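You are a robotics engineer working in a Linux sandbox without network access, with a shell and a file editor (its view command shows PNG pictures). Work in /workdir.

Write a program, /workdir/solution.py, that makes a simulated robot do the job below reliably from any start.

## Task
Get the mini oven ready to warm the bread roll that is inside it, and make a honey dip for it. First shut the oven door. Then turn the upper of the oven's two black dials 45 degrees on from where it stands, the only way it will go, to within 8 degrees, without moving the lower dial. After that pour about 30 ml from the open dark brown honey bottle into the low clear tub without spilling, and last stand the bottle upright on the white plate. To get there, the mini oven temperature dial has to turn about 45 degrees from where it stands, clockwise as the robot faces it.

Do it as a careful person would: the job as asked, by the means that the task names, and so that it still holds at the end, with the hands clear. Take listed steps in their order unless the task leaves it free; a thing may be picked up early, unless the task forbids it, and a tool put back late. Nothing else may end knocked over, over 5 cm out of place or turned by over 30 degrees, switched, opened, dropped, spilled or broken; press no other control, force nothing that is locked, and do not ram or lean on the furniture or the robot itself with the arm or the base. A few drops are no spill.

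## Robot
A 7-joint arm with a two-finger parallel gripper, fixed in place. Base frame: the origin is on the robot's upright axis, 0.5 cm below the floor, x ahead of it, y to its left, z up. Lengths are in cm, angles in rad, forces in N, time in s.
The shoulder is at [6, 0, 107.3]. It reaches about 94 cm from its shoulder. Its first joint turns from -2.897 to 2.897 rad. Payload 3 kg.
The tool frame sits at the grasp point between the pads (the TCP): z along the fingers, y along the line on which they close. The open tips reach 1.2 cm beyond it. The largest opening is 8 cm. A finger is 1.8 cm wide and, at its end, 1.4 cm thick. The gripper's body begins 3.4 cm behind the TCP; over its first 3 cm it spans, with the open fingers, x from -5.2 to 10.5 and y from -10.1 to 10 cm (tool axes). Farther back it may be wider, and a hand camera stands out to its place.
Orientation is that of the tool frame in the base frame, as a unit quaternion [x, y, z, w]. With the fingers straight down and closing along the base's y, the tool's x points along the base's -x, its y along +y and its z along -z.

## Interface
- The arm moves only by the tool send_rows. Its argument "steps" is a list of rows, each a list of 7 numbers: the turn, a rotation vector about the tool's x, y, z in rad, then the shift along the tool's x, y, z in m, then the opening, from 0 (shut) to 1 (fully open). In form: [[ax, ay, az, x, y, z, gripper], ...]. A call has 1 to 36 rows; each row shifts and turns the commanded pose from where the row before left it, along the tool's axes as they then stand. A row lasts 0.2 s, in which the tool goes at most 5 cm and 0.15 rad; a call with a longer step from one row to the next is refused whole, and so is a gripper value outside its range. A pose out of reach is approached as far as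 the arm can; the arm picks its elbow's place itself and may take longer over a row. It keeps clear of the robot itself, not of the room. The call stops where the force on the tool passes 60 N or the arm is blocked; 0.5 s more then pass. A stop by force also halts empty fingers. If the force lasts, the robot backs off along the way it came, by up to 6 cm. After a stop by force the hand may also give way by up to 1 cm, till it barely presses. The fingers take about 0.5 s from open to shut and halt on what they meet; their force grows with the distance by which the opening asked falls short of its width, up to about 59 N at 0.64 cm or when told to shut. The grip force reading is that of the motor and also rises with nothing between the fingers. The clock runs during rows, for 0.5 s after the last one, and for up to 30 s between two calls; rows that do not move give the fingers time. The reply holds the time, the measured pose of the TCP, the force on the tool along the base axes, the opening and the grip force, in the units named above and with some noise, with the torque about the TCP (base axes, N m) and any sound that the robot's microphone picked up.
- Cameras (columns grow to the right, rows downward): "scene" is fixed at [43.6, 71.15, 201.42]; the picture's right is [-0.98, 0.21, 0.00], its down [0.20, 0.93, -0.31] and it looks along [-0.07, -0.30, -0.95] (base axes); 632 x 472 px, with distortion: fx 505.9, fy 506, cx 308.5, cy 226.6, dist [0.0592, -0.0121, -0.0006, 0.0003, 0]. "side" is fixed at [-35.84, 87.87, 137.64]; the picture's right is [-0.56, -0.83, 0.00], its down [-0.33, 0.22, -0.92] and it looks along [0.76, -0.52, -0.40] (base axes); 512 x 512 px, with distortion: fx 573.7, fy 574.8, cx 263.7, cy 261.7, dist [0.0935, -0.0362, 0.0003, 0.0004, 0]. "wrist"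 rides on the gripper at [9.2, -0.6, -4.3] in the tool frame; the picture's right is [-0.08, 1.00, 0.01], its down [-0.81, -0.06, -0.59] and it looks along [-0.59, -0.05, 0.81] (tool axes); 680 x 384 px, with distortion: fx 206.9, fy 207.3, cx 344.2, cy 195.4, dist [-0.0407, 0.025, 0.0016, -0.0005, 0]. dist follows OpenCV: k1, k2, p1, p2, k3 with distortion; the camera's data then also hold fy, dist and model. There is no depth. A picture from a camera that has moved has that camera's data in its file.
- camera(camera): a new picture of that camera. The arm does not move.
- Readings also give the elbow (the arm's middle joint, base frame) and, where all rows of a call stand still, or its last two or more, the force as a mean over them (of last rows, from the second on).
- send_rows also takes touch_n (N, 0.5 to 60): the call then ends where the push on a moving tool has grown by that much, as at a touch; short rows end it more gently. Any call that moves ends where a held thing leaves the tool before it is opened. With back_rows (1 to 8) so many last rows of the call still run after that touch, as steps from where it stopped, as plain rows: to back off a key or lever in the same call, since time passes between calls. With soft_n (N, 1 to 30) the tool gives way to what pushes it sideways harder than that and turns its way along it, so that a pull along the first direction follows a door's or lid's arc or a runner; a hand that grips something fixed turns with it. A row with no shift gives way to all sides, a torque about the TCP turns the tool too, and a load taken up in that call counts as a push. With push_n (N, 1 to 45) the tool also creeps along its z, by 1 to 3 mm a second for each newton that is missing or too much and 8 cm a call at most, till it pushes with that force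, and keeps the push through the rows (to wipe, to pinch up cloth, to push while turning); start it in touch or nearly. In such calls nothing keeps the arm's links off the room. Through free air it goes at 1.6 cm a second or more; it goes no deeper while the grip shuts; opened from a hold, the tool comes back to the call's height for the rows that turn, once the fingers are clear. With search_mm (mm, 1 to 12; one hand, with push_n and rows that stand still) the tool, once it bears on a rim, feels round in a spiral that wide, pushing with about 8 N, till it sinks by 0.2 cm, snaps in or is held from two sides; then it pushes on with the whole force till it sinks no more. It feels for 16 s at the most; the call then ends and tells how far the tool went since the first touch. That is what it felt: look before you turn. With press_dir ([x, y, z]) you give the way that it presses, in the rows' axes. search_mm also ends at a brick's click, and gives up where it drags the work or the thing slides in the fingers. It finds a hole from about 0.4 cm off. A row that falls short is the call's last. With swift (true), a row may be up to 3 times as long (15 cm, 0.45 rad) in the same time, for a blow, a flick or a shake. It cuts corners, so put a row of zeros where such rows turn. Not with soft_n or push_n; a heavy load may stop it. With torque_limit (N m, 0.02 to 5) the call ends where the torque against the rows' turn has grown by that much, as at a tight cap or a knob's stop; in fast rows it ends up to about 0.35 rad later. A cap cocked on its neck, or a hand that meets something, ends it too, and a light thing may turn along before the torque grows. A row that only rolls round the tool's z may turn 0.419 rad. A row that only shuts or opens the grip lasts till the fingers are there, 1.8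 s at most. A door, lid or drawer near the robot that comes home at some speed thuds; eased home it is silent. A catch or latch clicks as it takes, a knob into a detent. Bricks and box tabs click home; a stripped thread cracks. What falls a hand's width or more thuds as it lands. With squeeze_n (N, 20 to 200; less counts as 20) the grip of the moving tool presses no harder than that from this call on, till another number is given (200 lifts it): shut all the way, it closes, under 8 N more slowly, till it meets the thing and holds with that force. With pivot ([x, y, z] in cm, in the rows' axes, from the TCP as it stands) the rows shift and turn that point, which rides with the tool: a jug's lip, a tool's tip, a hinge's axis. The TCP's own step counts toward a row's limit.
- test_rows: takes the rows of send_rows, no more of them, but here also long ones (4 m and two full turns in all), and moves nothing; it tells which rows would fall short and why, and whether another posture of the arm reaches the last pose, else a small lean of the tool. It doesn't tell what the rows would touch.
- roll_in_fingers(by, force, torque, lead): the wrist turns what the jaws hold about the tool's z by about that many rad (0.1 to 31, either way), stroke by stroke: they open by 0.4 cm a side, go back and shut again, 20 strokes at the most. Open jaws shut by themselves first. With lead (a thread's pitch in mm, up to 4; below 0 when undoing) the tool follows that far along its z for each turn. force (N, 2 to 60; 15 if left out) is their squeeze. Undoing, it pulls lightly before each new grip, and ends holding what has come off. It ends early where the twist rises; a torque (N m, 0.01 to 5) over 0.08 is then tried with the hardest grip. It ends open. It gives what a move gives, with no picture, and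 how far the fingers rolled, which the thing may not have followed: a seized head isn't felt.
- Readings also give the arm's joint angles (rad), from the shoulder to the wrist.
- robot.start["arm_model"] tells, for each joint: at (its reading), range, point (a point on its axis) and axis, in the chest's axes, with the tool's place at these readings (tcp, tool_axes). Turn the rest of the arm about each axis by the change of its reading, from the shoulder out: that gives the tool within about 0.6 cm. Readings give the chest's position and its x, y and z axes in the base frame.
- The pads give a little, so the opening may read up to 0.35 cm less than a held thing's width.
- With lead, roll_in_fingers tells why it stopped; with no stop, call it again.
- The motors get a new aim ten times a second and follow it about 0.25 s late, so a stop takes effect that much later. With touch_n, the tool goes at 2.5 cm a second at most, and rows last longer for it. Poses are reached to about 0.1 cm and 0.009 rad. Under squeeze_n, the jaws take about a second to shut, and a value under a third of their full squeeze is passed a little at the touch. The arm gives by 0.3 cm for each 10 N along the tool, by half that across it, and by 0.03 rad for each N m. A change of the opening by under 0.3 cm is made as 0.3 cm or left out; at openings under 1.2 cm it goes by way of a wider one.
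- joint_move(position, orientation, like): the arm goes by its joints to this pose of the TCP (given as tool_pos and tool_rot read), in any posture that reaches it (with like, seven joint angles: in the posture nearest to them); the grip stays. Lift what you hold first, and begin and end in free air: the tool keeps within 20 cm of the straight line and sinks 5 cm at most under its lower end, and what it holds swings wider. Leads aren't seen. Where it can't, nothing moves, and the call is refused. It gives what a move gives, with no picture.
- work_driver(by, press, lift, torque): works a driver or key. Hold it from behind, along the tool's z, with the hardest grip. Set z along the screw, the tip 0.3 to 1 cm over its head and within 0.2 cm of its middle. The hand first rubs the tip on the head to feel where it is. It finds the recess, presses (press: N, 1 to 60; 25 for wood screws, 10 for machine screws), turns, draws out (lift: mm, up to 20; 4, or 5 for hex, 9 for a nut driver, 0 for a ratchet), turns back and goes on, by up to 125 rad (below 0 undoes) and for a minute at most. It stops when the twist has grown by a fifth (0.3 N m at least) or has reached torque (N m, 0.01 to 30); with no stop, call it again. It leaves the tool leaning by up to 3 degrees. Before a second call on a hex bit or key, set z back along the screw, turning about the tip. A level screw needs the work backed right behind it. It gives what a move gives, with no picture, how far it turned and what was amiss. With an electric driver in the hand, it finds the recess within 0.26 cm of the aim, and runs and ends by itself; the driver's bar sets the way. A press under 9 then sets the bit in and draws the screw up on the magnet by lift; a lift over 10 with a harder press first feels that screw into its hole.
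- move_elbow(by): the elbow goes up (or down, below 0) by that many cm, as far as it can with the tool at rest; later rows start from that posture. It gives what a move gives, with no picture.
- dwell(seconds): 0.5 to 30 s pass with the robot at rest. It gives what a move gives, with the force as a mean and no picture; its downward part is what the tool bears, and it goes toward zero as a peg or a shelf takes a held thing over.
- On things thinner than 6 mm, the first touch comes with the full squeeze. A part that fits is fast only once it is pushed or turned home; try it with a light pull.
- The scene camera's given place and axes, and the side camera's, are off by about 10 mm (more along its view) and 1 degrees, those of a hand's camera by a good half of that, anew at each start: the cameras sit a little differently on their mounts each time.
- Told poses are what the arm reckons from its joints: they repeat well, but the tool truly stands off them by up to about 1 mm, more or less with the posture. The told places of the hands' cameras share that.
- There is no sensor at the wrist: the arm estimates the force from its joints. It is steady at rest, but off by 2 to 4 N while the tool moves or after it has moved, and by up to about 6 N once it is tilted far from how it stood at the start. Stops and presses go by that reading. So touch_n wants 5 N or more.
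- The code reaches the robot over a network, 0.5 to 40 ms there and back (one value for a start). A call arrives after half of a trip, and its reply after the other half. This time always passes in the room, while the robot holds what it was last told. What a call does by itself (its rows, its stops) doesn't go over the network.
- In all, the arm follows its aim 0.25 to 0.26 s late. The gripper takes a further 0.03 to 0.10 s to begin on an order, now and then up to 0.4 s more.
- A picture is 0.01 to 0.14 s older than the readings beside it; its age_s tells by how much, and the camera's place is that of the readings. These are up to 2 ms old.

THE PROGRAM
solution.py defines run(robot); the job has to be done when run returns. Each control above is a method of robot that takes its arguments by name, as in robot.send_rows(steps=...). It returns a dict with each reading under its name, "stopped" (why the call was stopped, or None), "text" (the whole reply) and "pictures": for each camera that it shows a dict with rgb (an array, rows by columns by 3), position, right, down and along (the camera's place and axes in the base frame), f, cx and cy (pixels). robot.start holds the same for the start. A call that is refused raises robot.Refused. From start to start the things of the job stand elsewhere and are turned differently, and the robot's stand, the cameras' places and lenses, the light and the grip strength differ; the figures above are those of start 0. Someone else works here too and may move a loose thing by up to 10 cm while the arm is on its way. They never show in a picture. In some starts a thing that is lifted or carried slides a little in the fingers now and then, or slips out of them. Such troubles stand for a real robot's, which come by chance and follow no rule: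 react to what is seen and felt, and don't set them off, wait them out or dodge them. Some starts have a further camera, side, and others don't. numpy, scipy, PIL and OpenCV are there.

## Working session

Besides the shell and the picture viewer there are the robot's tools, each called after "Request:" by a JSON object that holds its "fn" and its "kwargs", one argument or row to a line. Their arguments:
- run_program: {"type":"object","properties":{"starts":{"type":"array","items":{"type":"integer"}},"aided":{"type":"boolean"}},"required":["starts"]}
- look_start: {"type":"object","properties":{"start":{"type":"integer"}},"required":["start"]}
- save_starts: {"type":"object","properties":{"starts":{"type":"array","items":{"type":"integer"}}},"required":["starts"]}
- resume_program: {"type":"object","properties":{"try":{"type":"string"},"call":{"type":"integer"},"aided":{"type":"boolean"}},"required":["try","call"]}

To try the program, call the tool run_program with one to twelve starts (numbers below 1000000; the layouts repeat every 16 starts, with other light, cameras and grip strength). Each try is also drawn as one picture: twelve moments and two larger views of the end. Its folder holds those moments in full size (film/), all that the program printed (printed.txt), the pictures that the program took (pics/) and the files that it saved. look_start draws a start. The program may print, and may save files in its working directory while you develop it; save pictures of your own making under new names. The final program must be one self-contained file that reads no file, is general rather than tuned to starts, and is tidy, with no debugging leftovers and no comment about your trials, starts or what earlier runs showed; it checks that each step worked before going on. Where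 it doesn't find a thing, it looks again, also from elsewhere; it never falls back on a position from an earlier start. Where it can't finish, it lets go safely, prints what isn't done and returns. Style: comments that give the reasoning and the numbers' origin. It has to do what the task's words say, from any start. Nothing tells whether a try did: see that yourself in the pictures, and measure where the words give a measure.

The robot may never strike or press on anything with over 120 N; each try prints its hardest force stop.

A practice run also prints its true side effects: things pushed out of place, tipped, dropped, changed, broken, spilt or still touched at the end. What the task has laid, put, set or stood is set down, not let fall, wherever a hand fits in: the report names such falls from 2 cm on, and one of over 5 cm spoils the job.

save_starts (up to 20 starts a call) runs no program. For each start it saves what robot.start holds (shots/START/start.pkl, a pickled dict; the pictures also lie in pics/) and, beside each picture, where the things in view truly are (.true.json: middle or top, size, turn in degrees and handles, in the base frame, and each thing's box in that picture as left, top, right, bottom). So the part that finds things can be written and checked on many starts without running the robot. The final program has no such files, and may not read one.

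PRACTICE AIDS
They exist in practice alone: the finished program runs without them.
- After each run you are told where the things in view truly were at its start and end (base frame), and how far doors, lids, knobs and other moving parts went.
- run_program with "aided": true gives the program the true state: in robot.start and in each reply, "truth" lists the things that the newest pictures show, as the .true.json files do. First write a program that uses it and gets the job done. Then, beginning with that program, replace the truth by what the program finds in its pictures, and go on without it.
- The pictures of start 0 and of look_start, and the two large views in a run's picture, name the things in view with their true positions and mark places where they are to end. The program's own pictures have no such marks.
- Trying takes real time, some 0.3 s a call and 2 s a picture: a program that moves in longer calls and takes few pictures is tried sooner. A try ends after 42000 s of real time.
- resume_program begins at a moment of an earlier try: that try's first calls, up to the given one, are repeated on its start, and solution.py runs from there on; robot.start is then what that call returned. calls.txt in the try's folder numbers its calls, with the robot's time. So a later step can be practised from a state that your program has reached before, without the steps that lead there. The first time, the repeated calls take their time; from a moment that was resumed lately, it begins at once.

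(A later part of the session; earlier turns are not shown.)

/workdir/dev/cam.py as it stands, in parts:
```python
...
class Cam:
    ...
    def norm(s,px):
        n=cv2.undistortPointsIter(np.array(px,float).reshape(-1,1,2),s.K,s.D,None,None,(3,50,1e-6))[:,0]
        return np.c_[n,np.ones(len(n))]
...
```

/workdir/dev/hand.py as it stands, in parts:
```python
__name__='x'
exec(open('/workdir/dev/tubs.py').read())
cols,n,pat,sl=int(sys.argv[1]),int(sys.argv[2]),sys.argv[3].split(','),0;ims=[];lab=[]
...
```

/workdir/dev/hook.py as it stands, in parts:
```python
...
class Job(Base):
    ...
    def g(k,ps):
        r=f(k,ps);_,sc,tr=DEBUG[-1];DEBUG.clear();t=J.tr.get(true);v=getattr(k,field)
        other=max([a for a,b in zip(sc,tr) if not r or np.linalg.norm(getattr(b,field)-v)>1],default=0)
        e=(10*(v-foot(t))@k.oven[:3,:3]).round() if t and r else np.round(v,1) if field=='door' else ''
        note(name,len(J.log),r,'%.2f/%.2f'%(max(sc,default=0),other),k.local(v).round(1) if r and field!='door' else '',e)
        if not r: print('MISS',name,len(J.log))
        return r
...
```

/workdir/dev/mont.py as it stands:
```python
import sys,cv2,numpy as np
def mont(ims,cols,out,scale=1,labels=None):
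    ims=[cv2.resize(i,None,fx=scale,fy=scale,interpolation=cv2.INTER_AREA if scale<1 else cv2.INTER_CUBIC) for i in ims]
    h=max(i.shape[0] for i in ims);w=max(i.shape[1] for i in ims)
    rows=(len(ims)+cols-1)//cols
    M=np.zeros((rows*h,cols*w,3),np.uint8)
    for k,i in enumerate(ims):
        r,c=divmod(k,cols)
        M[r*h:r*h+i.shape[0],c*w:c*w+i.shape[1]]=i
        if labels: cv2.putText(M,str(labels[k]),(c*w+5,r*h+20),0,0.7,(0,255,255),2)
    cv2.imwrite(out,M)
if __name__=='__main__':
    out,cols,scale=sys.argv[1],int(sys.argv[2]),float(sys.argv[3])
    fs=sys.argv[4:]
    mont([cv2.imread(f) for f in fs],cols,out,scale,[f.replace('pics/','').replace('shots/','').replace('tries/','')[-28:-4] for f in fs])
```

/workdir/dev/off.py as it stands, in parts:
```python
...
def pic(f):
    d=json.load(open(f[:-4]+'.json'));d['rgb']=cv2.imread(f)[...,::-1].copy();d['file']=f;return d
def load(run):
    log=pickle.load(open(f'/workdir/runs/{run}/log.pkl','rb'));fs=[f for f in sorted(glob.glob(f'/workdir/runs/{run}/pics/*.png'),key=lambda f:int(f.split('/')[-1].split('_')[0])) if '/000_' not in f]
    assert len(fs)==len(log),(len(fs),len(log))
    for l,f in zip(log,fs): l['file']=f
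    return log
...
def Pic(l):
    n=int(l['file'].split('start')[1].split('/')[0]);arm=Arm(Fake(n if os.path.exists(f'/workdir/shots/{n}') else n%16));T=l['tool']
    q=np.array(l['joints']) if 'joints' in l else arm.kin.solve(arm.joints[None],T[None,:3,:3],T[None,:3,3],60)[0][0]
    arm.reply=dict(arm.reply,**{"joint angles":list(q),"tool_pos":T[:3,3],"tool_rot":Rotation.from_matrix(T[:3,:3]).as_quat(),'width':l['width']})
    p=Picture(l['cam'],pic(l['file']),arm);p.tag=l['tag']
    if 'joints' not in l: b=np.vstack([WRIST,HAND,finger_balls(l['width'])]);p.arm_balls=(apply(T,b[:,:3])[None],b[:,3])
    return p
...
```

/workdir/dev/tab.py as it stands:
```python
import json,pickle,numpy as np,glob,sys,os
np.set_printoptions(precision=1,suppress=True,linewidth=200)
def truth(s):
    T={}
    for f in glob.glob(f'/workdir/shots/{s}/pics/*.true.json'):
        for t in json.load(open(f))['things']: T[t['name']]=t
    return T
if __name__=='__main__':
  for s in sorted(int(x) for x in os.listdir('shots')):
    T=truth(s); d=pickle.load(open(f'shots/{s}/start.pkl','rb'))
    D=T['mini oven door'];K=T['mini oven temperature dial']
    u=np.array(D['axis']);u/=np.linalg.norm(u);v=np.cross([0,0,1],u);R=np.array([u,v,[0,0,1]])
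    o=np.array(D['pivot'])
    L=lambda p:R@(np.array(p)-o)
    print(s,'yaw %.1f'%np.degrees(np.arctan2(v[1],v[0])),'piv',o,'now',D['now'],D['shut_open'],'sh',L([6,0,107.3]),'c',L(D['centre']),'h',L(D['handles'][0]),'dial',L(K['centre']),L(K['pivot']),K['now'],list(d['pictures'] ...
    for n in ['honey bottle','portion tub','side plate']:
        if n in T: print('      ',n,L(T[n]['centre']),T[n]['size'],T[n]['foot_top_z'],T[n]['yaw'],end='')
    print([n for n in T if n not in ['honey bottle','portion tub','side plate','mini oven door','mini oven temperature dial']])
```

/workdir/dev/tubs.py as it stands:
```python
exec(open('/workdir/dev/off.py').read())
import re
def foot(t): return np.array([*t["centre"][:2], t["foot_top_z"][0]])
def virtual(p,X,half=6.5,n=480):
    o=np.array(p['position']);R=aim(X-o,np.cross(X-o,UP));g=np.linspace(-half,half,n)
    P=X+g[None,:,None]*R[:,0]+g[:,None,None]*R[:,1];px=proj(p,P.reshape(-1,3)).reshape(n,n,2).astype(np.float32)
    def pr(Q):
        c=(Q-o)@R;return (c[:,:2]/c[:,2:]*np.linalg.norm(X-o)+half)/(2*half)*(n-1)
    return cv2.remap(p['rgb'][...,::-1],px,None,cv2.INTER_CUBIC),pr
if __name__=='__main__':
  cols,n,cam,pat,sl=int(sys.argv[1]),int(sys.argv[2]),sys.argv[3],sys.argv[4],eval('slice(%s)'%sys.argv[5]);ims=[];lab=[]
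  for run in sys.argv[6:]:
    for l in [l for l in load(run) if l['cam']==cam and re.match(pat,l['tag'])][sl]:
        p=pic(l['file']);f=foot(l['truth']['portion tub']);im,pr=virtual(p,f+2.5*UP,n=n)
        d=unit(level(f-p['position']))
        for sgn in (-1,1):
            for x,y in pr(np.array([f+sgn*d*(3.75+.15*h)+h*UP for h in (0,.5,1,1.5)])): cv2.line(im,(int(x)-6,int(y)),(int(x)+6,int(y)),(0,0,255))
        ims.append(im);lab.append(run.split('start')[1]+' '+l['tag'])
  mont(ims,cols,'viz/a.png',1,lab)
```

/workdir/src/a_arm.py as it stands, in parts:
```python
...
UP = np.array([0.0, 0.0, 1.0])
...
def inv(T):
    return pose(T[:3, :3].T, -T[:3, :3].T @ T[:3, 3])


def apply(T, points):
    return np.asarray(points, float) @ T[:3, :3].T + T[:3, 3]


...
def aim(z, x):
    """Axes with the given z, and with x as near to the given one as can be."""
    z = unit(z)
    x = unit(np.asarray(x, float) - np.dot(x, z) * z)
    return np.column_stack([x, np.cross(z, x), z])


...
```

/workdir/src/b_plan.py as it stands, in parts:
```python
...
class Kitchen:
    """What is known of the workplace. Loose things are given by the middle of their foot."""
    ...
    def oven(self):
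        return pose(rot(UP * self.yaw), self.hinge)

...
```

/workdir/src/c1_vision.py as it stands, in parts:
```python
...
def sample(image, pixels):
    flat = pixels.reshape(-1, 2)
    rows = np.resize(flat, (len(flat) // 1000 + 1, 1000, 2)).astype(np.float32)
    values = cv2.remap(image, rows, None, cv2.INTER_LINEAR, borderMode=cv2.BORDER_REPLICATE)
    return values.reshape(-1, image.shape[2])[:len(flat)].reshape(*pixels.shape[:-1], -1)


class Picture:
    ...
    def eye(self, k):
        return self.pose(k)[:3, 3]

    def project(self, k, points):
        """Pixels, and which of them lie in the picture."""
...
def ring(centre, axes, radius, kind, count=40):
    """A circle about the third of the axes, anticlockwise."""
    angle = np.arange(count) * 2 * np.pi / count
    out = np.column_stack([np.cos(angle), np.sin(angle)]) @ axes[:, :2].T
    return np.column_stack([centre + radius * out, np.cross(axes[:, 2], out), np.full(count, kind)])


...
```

```bash
cd /workdir; grep -v '^8' runs/013_start0/dev.txt | sed 's/Grip(pitch=//; s/, low.*), /,/; s/  */ /g' | tr '\n' ';' | cut -c1-3500; cat > dev/tubs2.py <<'EOF'
__name__='x';exec(open('/workdir/dev/tubs.py').read())
cols,n,cam,pat,sl=int(sys.argv[1]),int(sys.argv[2]),sys.argv[3],sys.argv[4],eval('slice(%s)'%sys.argv[5]);ims=[];lab=[]
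for run in sys.argv[6:]:
    for l in [l for l in load(run) if re.match(cam,l['cam']) and re.match(pat,l['tag'])][sl]:
        k=Kitchen(**l['k']);p=Pic(l);o=p.eye(k);X=k.tub+2*UP;R=aim(X-o,np.cross(X-o,UP) if l['cam']=='wrist' else k.oven[:3,0]);g=np.linspace(-7,7,n)
        im=sample(pic(l['file'])['rgb'][...,::-1].copy(),p.project(k,X+g[None,:,None]*R[:,0]+g[:,None,None]*R[:,1])[0]).copy()
        Q=ring(k.tub+.5*UP,np.eye(3),3.6*k.scale,0,12)[:,:3];c=(Q-o)@R
        for x,y in (c[:,:2]/c[:,2:]*np.linalg.norm(X-o)+7)/14*(n-1): cv2.circle(im,(int(x),int(y)),1,(0,0,255),-1)
        cv2.putText(im,run.split('start')[1]+' '+l['tag'][-14:],(2,12),0,.45,(255,0,0));ims.append(im)
mont(ims,cols,'viz/a.png')
EOF
python dev/tubs2.py 7 210 '.*' '(ref|tilt50|rest (87.0 3|87.5 [2347]$|88.0 12|88.5 (1|12)$|90.0 12|93.0 12|93.5 [1235]$|94.5 12)|settled|end)' None 013_start0; python - <<'EOF'
exec(open('/workdir/dev/off.py').read())
print()
for l in load('013_start0'):
    if l['tag'].endswith(' 3'): b=l['truth']['honey bottle'];T=l['tool']@l['held'];print(l['tag'][5:9],'%.1f'%np.degrees(np.arccos(T[2,2])),b['tilt'],apply(inv(T),b['centre']).round(1),end='; ')
EOF
```

```text
 swing dev 0.04 len 2.24 t 5.1;find_oven 3 True 0.81/0.60 [0. 0. 0.] ; swing dev 0.11 len 0.93 t 2.8; swing dev 0.03 len 2.20 t 3.8; swing dev 0.07 len 1.68 t 3.3;find_plate 6 True 0.83/0.00 [66.1 2.7 1.7] [-1. -1. -0.];find_tub 6 True 0.55/0.13 [ 39.7 -10. 1.7] [-2. 0. -0.];find_toaster 6 True 0.69/0.65 [43.4 16.1 1.7] ;find_bottle 6 True 0.79/0.33 [24.8 -9.5 -2.2] [-1. -0. 0.]; swing dev 0.05 len 0.40 t 7.3; jaws 0.0 /s 0.00 41.9 [0.2, 1.0, 1.7]; swing dev 0.02 len 1.14 t 3.2;approach the oven door (0, 7, 5) 28.7; swing dev 0.03 len 1.34 t 3.2;find_door 9 True 0.72/0.63 -0.0;find_bottle 11 True 0.78/0.42 [24.7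 -9.6 -2.2] [-0. -1. -2.]; swing dev 0.01 len 0.26 t 8.0;approach the bottle (10,-6) 52.8;find_bottle 13 True 0.85/0.45 [24.7 -9.7 -2.2] [ 0. -1. -2.];find_bottle 15 True 0.82/0.30 [24.7 -9.8 -2.2] [ 0. -2. -2.]; jaws 3.25 /s 3.15 18.8 [-1.4, 1.2, 0.3]; jaws 3.23 /s 3.13 58.3 [-1.4, 0.5, 0.2];onward set the bottle down 15;find_bottle 17 True 0.89/0.37 [ -0.1 -10. -2.2] [ 1. -0. -2.]; swing dev 0.02 len 0.61 t 2.6;dial -0.7648166683855453 0.22089011020661053 [ 1. 0. -1.]; swing dev 0.11 len 1.26 t 2.9;approach the dial (90, -10) 85.6; jaws 3.21 /s 3.11 29.6 [-0.2, 2.5, -3.3]; swing dev 0.02 len 1.97 t 3.7;dial 46.877442665161006 0.17847636788366003 [ 1. 0. -1.]; swing dev 0.02 len 1.07 t 3.0;find_plate 21 True 0.94/0.24 [65.8 2.4 1.9] [ 1. -2. 0.];find_tub 21 True 0.62/0.22 [ 39.6 -10.3 1.9] [ 0. -1. 0.]; swing dev 0.01 len 0.31 t 2.1;find_bottle 23 True 0.79/0.39 [-0. -9.9 -2.2] [ 1. 1. -2.]; swing dev 0.01 len 0.36 t 6.6;approach the bottle (3,0) 115.3;find_bottle 25 True 0.79/0.45 [-0.1 -9.9 -2.2] [ 1. 1. -2.];find_bottle 27 True 0.73/0.45 [ -0.1 -10. -2.2] [ 1. 0. -2.]; jaws 7.36 /s 7.14 15.4 [1.8, 1.5, 1.3]; jaws 7.11 /s 6.90 57.2 [1.7, 1.7, 1.8];onward pour (-90, -1, 18);find_tub 28 True 0.52/0.34 [ 39.7 -10.3 1.9] [ 1. -2. 0.];onward set the bottle down 0;find_bottle 179 True 0.81/0.49 [ 0.1 -9.8 -2.2] [ 1. -0. -2.]; swing dev 0.07 len 1.30 t 3.6; swing dev 0.03 len 1.05 t 2.3;find_bottle 183 True 0.78/0.49 [ 0. -9.8 -2.2] [ 0. -1. -2.]; swing dev 0.07 len 0.45 t 2.6;find_plate 185 True 0.93/0.25 [65.9 2.5 1.9] [ 1. -1. 0.];find_tub 185 True 0.50/0.24 [ 39.6 -10.3 1.9] [-0. -2. 0.]; swing dev 0.02 len 0.72 t 8.4;approach the bottle (30,0) 405.2;find_bottle 187 True 0.90/0.57 [ 0.1 -9.8 -2.2] [ 1. -0. -2.];find_bottle 189 True 0.72/0.00 [ 0.1 -9.9 -2.2] [ 1. -1. -2.];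 jaws 3.26 /s 3.16 16.9 [-0.5, 1.8, 1.6]; jaws 3.23 /s 3.13 57.7 [-0.8, 1.2, 2.2];onward the plate -45;find_plate 191 True 0.81/0.24 [65.9 2.5 1.9] [ 2. -1. 0.];onward the plate -45; swing dev 0.04 len 3.53 t 6.0;find_plate 193 True 0.91/0.32 [65.9 2.5 1.9] [ 1. -1. 0.];find_bottle 195 True 0.79/0.00 [65.9 2.4 2.5] [ 1. -1. -1.];

81.5 81.9 82 [0.  0.  9.2]; 82.0 81.9 82 [-0.   0.1  9.2]; 82.5 82.3 82 [0.  0.1 9.2]; 83.0 82.8 83 [0.  0.1 9.3]; 83.5 83.7 84 [-0.  -0.   9.2]; 84.0 84.0 84 [0.  0.1 9.3]; 84.5 84.7 85 [0.1 0.  9.2]; 85.0 84.7 85 [0.  0.  9.3]; 85.5 85.6 86 [0.1 0.  9.3]; 86.0 86.4 86 [0.1 0.  9.2]; 86.5 86.3 86 [0.  0.1 9.2]; 87.0 87.0 87 [0.1 0.1 9.3]; 87.5 87.7 88 [0.  0.  9.3]; 88.0 87.7 88 [-0.  -0.   9.2]; 88.5 88.9 89 [ 0.  -0.   9.2]; 89.0 88.9 89 [ 0.  -0.   9.2]; 89.5 89.3 89 [0.1 0.1 9.3]; 90.0 89.9 90 [0.1 0.1 9.2]; 90.5 90.7 91 [0.  0.  9.2]; 91.0 91.1 91 [0.  0.1 9.2]; 91.5 91.6 92 [0.  0.  9.2]; 92.0 91.6 92 [0.  0.  9.2]; 92.5 92.6 92 [0.1 0.1 9.2]; 93.0 93.0 93 [0.  0.1 9.2]; 93.5 93.7 94 [0.  0.  9.2]; 94.5 94.5 94 [-0.   0.   9.2]; 
```

View /workdir/viz/a.png

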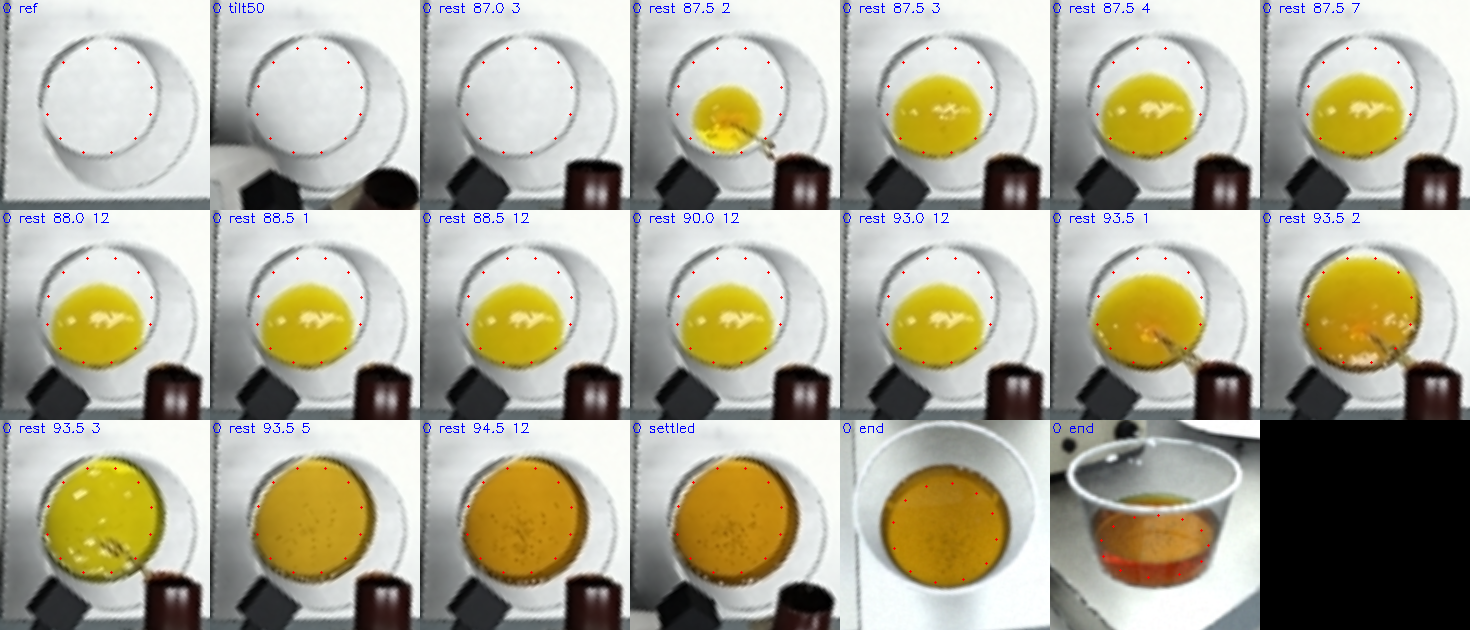

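```bash
cd /workdir && python - <<'EOF'
exec(open('/workdir/dev/off.py').read())
L=load('013_start0')
for a in ('87.5','88.5','90.5','92.5','93.5','94.5'):
    print(a,[(l['tag'].split()[-1],l['force']) for l in L if l['tag'].startswith('rest '+a)][:4],[l['time'] for l in L if l['tag'].startswith('rest '+a)][0])
print(L[100]['truth']['honey bottle'],L[100]['truth']['portion tub'])
EOF
head -c 2500 runs/009_start0/printed.txt | sed 's/  */ /g'; echo; grep -c . runs/005_start0/printed.txt;  tail -c 1800 runs/005_start0/printed.txt | sed 's/  */ /g'; tail -c 1200 runs/006_start0/printed.txt | sed 's/  */ /g'
```

```text
87.5 [('2', [0.88, -0.99, -2.5]), ('3', [0.88, -0.99, -2.39]), ('4', [0.86, -0.99, -2.39]), ('5', [0.89, -1.01, -2.37])] 185.2
88.5 [('1', [0.82, -3.26, -2.68]), ('2', [0.82, -3.06, -2.55]), ('3', [0.83, -2.28, -2.45]), ('4', [0.83, -2.3, -2.45])] 210.0
90.5 [('1', [1.82, -2.45, -2.34]), ('2', [1.84, -2.43, -2.34]), ('3', [1.85, -2.41, -2.35]), ('4', [1.83, -2.45, -2.35])] 261.7
92.5 [('1', [1.01, -2.27, -1.86]), ('2', [0.98, -2.24, -1.88]), ('3', [0.97, -2.23, -1.87]), ('4', [0.95, -2.22, -1.84])] 313.4
93.5 [('1', [-0.05, -2.02, -2.19]), ('2', [-0.08, -2.03, -1.96]), ('3', [-0.06, -2.01, -1.74]), ('4', [-0.06, -2.01, -1.55])] 339.3
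94.5 [('1', [-0.24, -2.84, -1.09]), ('2', [-0.25, -2.83, -0.93]), ('3', [-0.24, -2.83, -0.88]), ('4', [-0.24, -2.84, -0.9])] 352.2
{'name': 'honey bottle', 'centre': [41.8, 31.9, 109.3], 'size': [8.0, 7.8, 18.1], 'yaw': 136.0, 'tilt': 91, 'foot_top_z': [103.6, 115.0]} {'name': 'portion tub', 'centre': [48.5, 38.9, 92.7], 'size': [10.3, 10.0, 6.2], 'yaw': -37.0, 'tilt': 0, 'foot_top_z': [89.6, 95.8]}
True [-2.4 0.13 1.26]
4.47 [-2.24 2.26 1.64]
4.47 [-3.46 1.26 -7.32]
0 [ 0.6 -0.03 9.11]
(30, -1, 15.5, 1.0)
82.0 [ 0. -0.03 -0.06 -0.11 -0.12]
82.5 [0. 0.22 0.23 0.19 0.16]
83.0 [0. 0.65 0.72 0.72 0.73]
83.5 [0. 1.33 1.79 1.81 1.88]
84.0 [0. 0.09 0.1 0.12 0.13]
84.5 [0. 0.07 0.08 0.08 0.1 ]
85.0 [ 0. -0.06 -0.08 -0.08 -0.12]
85.5 [0. 0.02 0.03 0.03 0.02]
86.0 [ 0. -0.16 -0.14 -0.15 -0.15]
86.5 [ 0. -0.03 -0.03 -0.06 -0.04]
87.0 [ 0. -0.05 -0.06 -0.06 -0.06]
87.5 [ 0. -0.32 -0.22 -0.09 -0.07]
88.0 [0. 0.44 0.57 0.7 0.78]
88.5 [0. 0.05 0.1 0.13 0.11]
89.0 [0. 0.15 0.18 0.17 0.18]
89.5 [ 0. -0.08 -0.05 -0.03 -0.03]
90 [ 0. -0.02 0.07 0.09 0.12]
92 [0. 0.85 1. 1.18 1.25]
94 [0. 1.21 1.37 1.44 1.48]
96 [ 0. -0.12 0.01 0.03 0.01]
98 [ 0. -1.64 -1.52 -1.42 -1.42]
100 [0. 0.12 0.29 0.5 0.74]
102 [0. 0.17 0.25 0.35 0.36]
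[82, 83, 83, 84, 84, 85, 85, 85, 86, 86, 87, 88, 88, 88, 89, 89, 90, 92, 94, 96, 98, 100, 102]
[-0.22 -0.14 0.03]

29
, 0.03, 0.02] 3.26 
 (0, array([-6.59, 0.06, 3.75])) [ 0.91 -0.16 0.01 2.27 -1.55 0.19 -1.47] [9.12 4.51]
70 30.6 [0.8, -1.99, -4.38] [1.04, 0.32, 0.21] 3.26 
78 [-4.9, -4.89, -4.93, -4.95, -4.94, -4.99, -5.0, -5.02]
 (79, array([-6.65, 0.05, 3.85])) [ 0.93 0.12 0.06 2.24 -1.42 1.17 -2.42] [0.63 7.06]
80 [-1.83, -1.83, -1.83, -1.83, -1.82, -1.81, -1.85, -1.86]
 (80, array([-6.64, 0.03, 3.83])) [ 0.94 0.14 0.06 2.23 -1.41 1.19 -2.44] [0.63 7.26]
82 [-2.52, -2.5, -2.46, -2.43, -2.45, -2.46, -2.45, -2.43]
 (82, array([-6.56, 0.05, 3.8 ])) [ 0.94 0.14 0.07 2.23 -1.42 1.21 -2.44] [0.51 7.37]
84 [-4.02, -4.02, -4.06, -4.05, -4.05, -4.05, -4.03, -4.02]
 (84, array([-6.61, 0.12, 3.85])) [ 0.95 0.16 0.07 2.23 -1.42 1.23 -2.46] [0.37 7.56]
86 [-4.55, -4.49, -4.45, -4.48, -4.5, -4.51, -4.51, -4.51]
 (86, array([-6.6 , 0.1 , 3.77])) [ 0.95 0.18 0.07 2.21 -1.42 1.27 -2.49] [0.2 7.65]
88 [-4.27, -4.16, -4.16, -4.14, -4.11, -4.14, -4.13, -4.13]
 (88, array([-6.55, 0.06, 3.81])) [ 0.96 0.18 0.07 2.21 -1.43 1.28 -2.51] [0.25 7.64]
90 [-1.57, -1.38, -1.33, -1.34, -1.37, -1.34, -1.33, -1.33]
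 (90, array([-6.68, 0.06, 3.83])) [ 0.96 0.2 0.07 2.19 -1.42 1.31 -2.53] [0.22 7.62]
92 [-2.3, -2.22, -2.1, -2.1, -2.11, -2.09, -2.1, -2.12]
 (92, array([-6.64, 0.14, 3.82])) [ 0.96 0.21 0.08 2.19 -1.43 1.33 -2.55] [0.07 7.61]
94 [-3.17, -3.0, -2.98, -2.98, -2.98, -2.95, -2.94, -2.94]
 (94, array([-6.62, 0.03, 3.79])) [ 0.97 0.21 0.08 2.19 -1.44 1.36 -2.58] [0.1 7.6]
back 155.7 [0.39, 1.04, -4.09] [-0.08, 0.13, 0.08] 3.25 
 (0, array([-6.49, -0.02, 3.83])) [ 0.81 -0.23 -0.17 2.35 -1.67 0.19 -1.41] [12. 5.45]
 (0, array([-6.49, -0.02, 3.83])) [ 0.81 -0.23 -0.17 2.35 -1.67 0.19 -1.41] [12. 5.45]
2, 1.61, -5.12] [-0.05, 0.25, -0.05] 7.04 
 (0, array([ 1.34, -0.17, 0.42])) [ 0.74 -0.07 0.39 2.41 -2.3 0.85 -0.54] [6.05 4.05]
70 30.2 [0.24, -0.37, -3.6] [0.05, 0.4, 0.1] 7.06 
82 [-4.54, -4.54, -4.57, -4.6, -4.59, -4.63, -4.64, -4.66]
 (82, array([ 1.26, -0.07, 0.4 ])) [ 0.68 0.27 0.41 2.27 -2.26 1.22 0.9 ] [2.89 8.13]
84 [-2.82, -2.82, -2.82, -2.83, -2.82, -2.8, -2.85, -2.85]
 (84, array([ 1.28, -0.1 , 0.45])) [ 0.68 0.27 0.42 2.27 -2.27 1.22 0.93] [2.97 8.16]
86 [-3.09, -3.05, -3.01, -2.98, -2.99, -3.01, -3.0, -2.98]
 (86, array([ 1.29, -0.08, 0.44])) [ 0.67 0.27 0.42 2.28 -2.27 1.22 0.96] [3.2 8.19]
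88 [-3.91, -3.8, -3.82, -3.81, -3.81, -3.81, -3.79, -3.78]
 (88, array([ 1.3 , -0.12, 0.41])) [ 0.67 0.27 0.42 2.28 -2.27 1.23 1. ] [3.28 8.22]
90 [-4.58, -4.47, -4.44, -4.46, -4.49, -4.51, -4.5, -4.5]
 (90, array([ 1.31, -0.14, 0.49])) [ 0.67 0.28 0.42 2.28 -2.28 1.24 1.04] [3.17 8.26]
back 103.5 [0.2, 1.03, -2.52] [0.21, 0.51, 0.09] 7.04 
 (0, array([ 1.47, -0.06, 0.47])) [ 0.62 -0.02 0.32 2.43 -2.17 0.99 -0.57] [6.34 5.35]
 (0, array([ 1.47, -0.06, 0.47])) [ 0.62 -0.02 0.32 2.43 -2.17 0.99 -0.57] [6.34 5.35]
```

```bash
cd /workdir && wc -l src/*.py dev/*.py && cat src/a_arm.py
```

```text
   194 src/a_arm.py
   305 src/b_plan.py
   181 src/c1_vision.py
    67 src/c2_outlines.py
   182 src/c3_finding.py
   157 src/d_ways.py
   300 src/e_task.py
   173 dev/base.py
    25 dev/cal_pour.py
    45 dev/cam.py
    11 dev/crop.py
     9 dev/dbg.py
    24 dev/e1.py
    32 dev/e2.py
    33 dev/e3.py
    34 dev/e4.py
    20 dev/e5.py
    32 dev/e6.py
    11 dev/hand.py
    57 dev/hook.py
   124 dev/job1.py
    55 dev/m1.py
    27 dev/m2.py
    22 dev/m3.py
     7 dev/m4.py
    12 dev/m5.py
    19 dev/m6.py
    15 dev/mont.py
    45 dev/off.py
    11 dev/p1.py
    13 dev/p2.py
    18 dev/p3.py
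    12 dev/p4.py
     8 dev/p5.py
    37 dev/p6.py
    16 dev/p7.py
     7 dev/p8.py
    18 dev/p9.py
    75 dev/plan.py
    31 dev/r1.py
    18 dev/r2.py
    11 dev/r3.py
     7 dev/show.py
    18 dev/tab.py
    19 dev/tubs.py
    10 dev/tubs2.py
    10 dev/v1.py
     5 dev/v10.py
    10 dev/v2.py
    24 dev/v3.py
    10 dev/v4.py
    55 dev/v5.py
    12 dev/v6.py
     6 dev/v7.py
    13 dev/v8.py
     5 dev/v9.py
    20 dev/why.py
  2717 total
import itertools
from contextlib import suppress
from dataclasses import dataclass, field, replace

import cv2
import numpy as np
from scipy import ndimage
from scipy.optimize import minimize
from scipy.spatial.transform import Rotation

UP = np.array([0.0, 0.0, 1.0])


class Trouble(Exception):
    """A step can't be done, or its check says that it didn't work."""


class Slipped(Trouble):
    """The bottle has left the fingers."""


# ---------------------------------------------------------------- poses

def unit(v):
    v = np.asarray(v, float)
    return v / np.linalg.norm(v, axis=-1, keepdims=True)


def level(v):
    """The horizontal part of a vector."""
    return np.asarray(v, float) * (1, 1, 0)


def rot(vec):
    return cv2.Rodrigues(np.asarray(vec, float))[0]


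def rotvec(R):
    return Rotation.from_matrix(R).as_rotvec()


def pose(R, p):
    T = np.eye(4)
    T[:3, :3], T[:3, 3] = R, p
    return T


def inv(T):
    return pose(T[:3, :3].T, -T[:3, :3].T @ T[:3, 3])


def apply(T, points):
    return np.asarray(points, float) @ T[:3, :3].T + T[:3, 3]


def shifted(T, by):
    return pose(T[:3, :3], T[:3, 3] + by)


def backed(T, by):
    """The pose drawn back along the fingers."""
    return shifted(T, -by * T[:3, 2])


def turned(T, vec, about):
    R = rot(vec)
    return pose(R @ T[:3, :3], about + R @ (T[:3, 3] - about))


def aim(z, x):
    """Axes with the given z, and with x as near to the given one as can be."""
    z = unit(z)
    x = unit(np.asarray(x, float) - np.dot(x, z) * z)
    return np.column_stack([x, np.cross(z, x), z])


def facing(yaw, pitch):
    """Tool axes in the oven's frame: camera on top, fingers toward the oven,
    then swung left by yaw and dipped by pitch (degrees)."""
    return rot(UP * np.radians(yaw)) @ rot([-np.radians(pitch), 0, 0]) @ aim([0, 1, 0], UP)


# ---------------------------------------------------------------- the arm

class Kinematics:
    """The arm's joint model, worked for many postures at once."""

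    def __init__(self, start):
        model = start["arm_model"]
        chest = pose(np.array(start["chest axes"]).T, start["chest position"])
        self.zero = np.array(model["at"])
        self.low, self.high = np.array(model["range"]).T
        self.points = apply(chest, model["point"])
        self.axes = unit(np.array(model["axis"]) @ chest[:3, :3].T)
        x, _, z = model["tool_axes"]
        self.tool = pose(chest[:3, :3] @ aim(z, x), apply(chest, model["tcp"]))
        self.shoulder = self.points[1]

    def forward(self, q):
        """Tool axes, TCP, and a point and an axis for each joint."""
        q = np.atleast_2d(q)
        R, t = np.tile(np.eye(3), (len(q), 1, 1)), np.zeros((len(q), 3))
        points, axes = np.empty((2, len(q), 7, 3))
        for j in range(7):
            points[:, j], axes[:, j] = R @ self.points[j] + t, R @ self.axes[j]
            K = np.cross(np.eye(3), self.axes[j])
            a = (q[:, j] - self.zero[j])[:, None, None]
            R = R @ (np.eye(3) + np.sin(a) * K + (1 - np.cos(a)) * (K @ K))
            t = points[:, j] - R @ self.points[j]
        return R @ self.tool[:3, :3], R @ self.tool[:3, 3] + t, points, axes

    def solve(self, q, R_goal, p_goal, rounds):
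        """Least joint motion toward the goal, which is how the arm follows rows.
        Gives the postures and what is still missing (1 = 1 rad or 30 cm)."""
        for done in range(rounds + 1):
            R, p, points, axes = self.forward(q)
            miss = np.hstack([(p_goal - p) / 30, rotvec(R_goal @ R.transpose(0, 2, 1))])
            if done == rounds:
                return q, np.linalg.norm(miss, axis=1)
            Jt = np.concatenate([np.cross(axes, p[:, None] - points) / 30, axes], 2)
            damped = Jt.transpose(0, 2, 1) @ Jt + 1e-3 * np.eye(6)
            step = (Jt @ np.linalg.solve(damped, miss[..., None]))[..., 0]
            step *= np.minimum(1, 0.5 / (np.abs(step).max(1, keepdims=True) + 1e-9))
            q = np.clip(q + step, self.low, self.high)

    def margin(self, q):
        return np.minimum(q - self.low, self.high - q).min(-1)


class Arm:
    """Moves the tool through poses given in the base frame."""

    def __init__(self, robot):
        self.robot = robot
        self.kin = Kinematics(robot.start)
        self.reply = robot.start
        self.opening = 1.0

    @property
    def tool(self):
        return pose(Rotation.from_quat(self.reply["tool_rot"]).as_matrix(), self.reply["tool_pos"])

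    @property
    def joints(self):
        return np.array(self.reply["joint angles"])

    @property
    def width(self):
        return self.reply["width"]

    def rows(self, poses, step, turn):
        rows, at = [], self.tool
        for goal in poses:
            spin, shift = rotvec(at[:3, :3].T @ goal[:3, :3]), goal[:3, 3] - at[:3, 3]
            n = int(max(np.linalg.norm(shift) / step, np.linalg.norm(spin) / turn)) + 1
            for k in range(n):
                axes = at[:3, :3] @ rot(spin * k / n)
                rows.append((spin / n).tolist() + (axes.T @ shift / n / 100).tolist() + [self.opening])
            at = goal
        return rows

    def try_move(self, *poses, step=3.0, turn=0.1, **options):
        """Straight through the poses, at most step cm and turn rad a row. False if stopped."""
        rows = self.rows(poses, step, turn)
        for k in range(0, len(rows), 36):
            self.reply = self.robot.send_rows(steps=rows[k:k + 36], **options)
            if self.reply["stopped"]:
                return False
        return True

    def move(self, *poses, **options):
        """A move through free air: it has to arrive."""
        if not self.try_move(*poses, **options):
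            raise Trouble(f"the arm was stopped on its way ({self.reply['stopped']})")
        miss = inv(self.tool) @ poses[-1]
        if np.linalg.norm(miss[:3, 3]) > 1.0 or np.linalg.norm(rotvec(miss[:3, :3])) > 0.06:
            raise Trouble("the arm fell short of a pose")

    def swing(self, goal, posture):
        self.reply = self.robot.joint_move(
            position=goal[:3, 3].tolist(), like=posture.tolist(),
            orientation=Rotation.from_matrix(goal[:3, :3]).as_quat().tolist())
        if self.reply["stopped"]:
            raise Trouble(f"the arm was stopped on its way ({self.reply['stopped']})")

    def jaws(self, width, squeeze=200):
        self.opening = width / 8
        self.reply = self.robot.send_rows(steps=[[0] * 6 + [self.opening]] * 3, squeeze_n=squeeze)

    def rest(self, seconds):
        """Waits, and gives the mean force on the tool."""
        self.reply = self.robot.dwell(seconds=seconds)
        return np.array(self.reply["mean force"])
```

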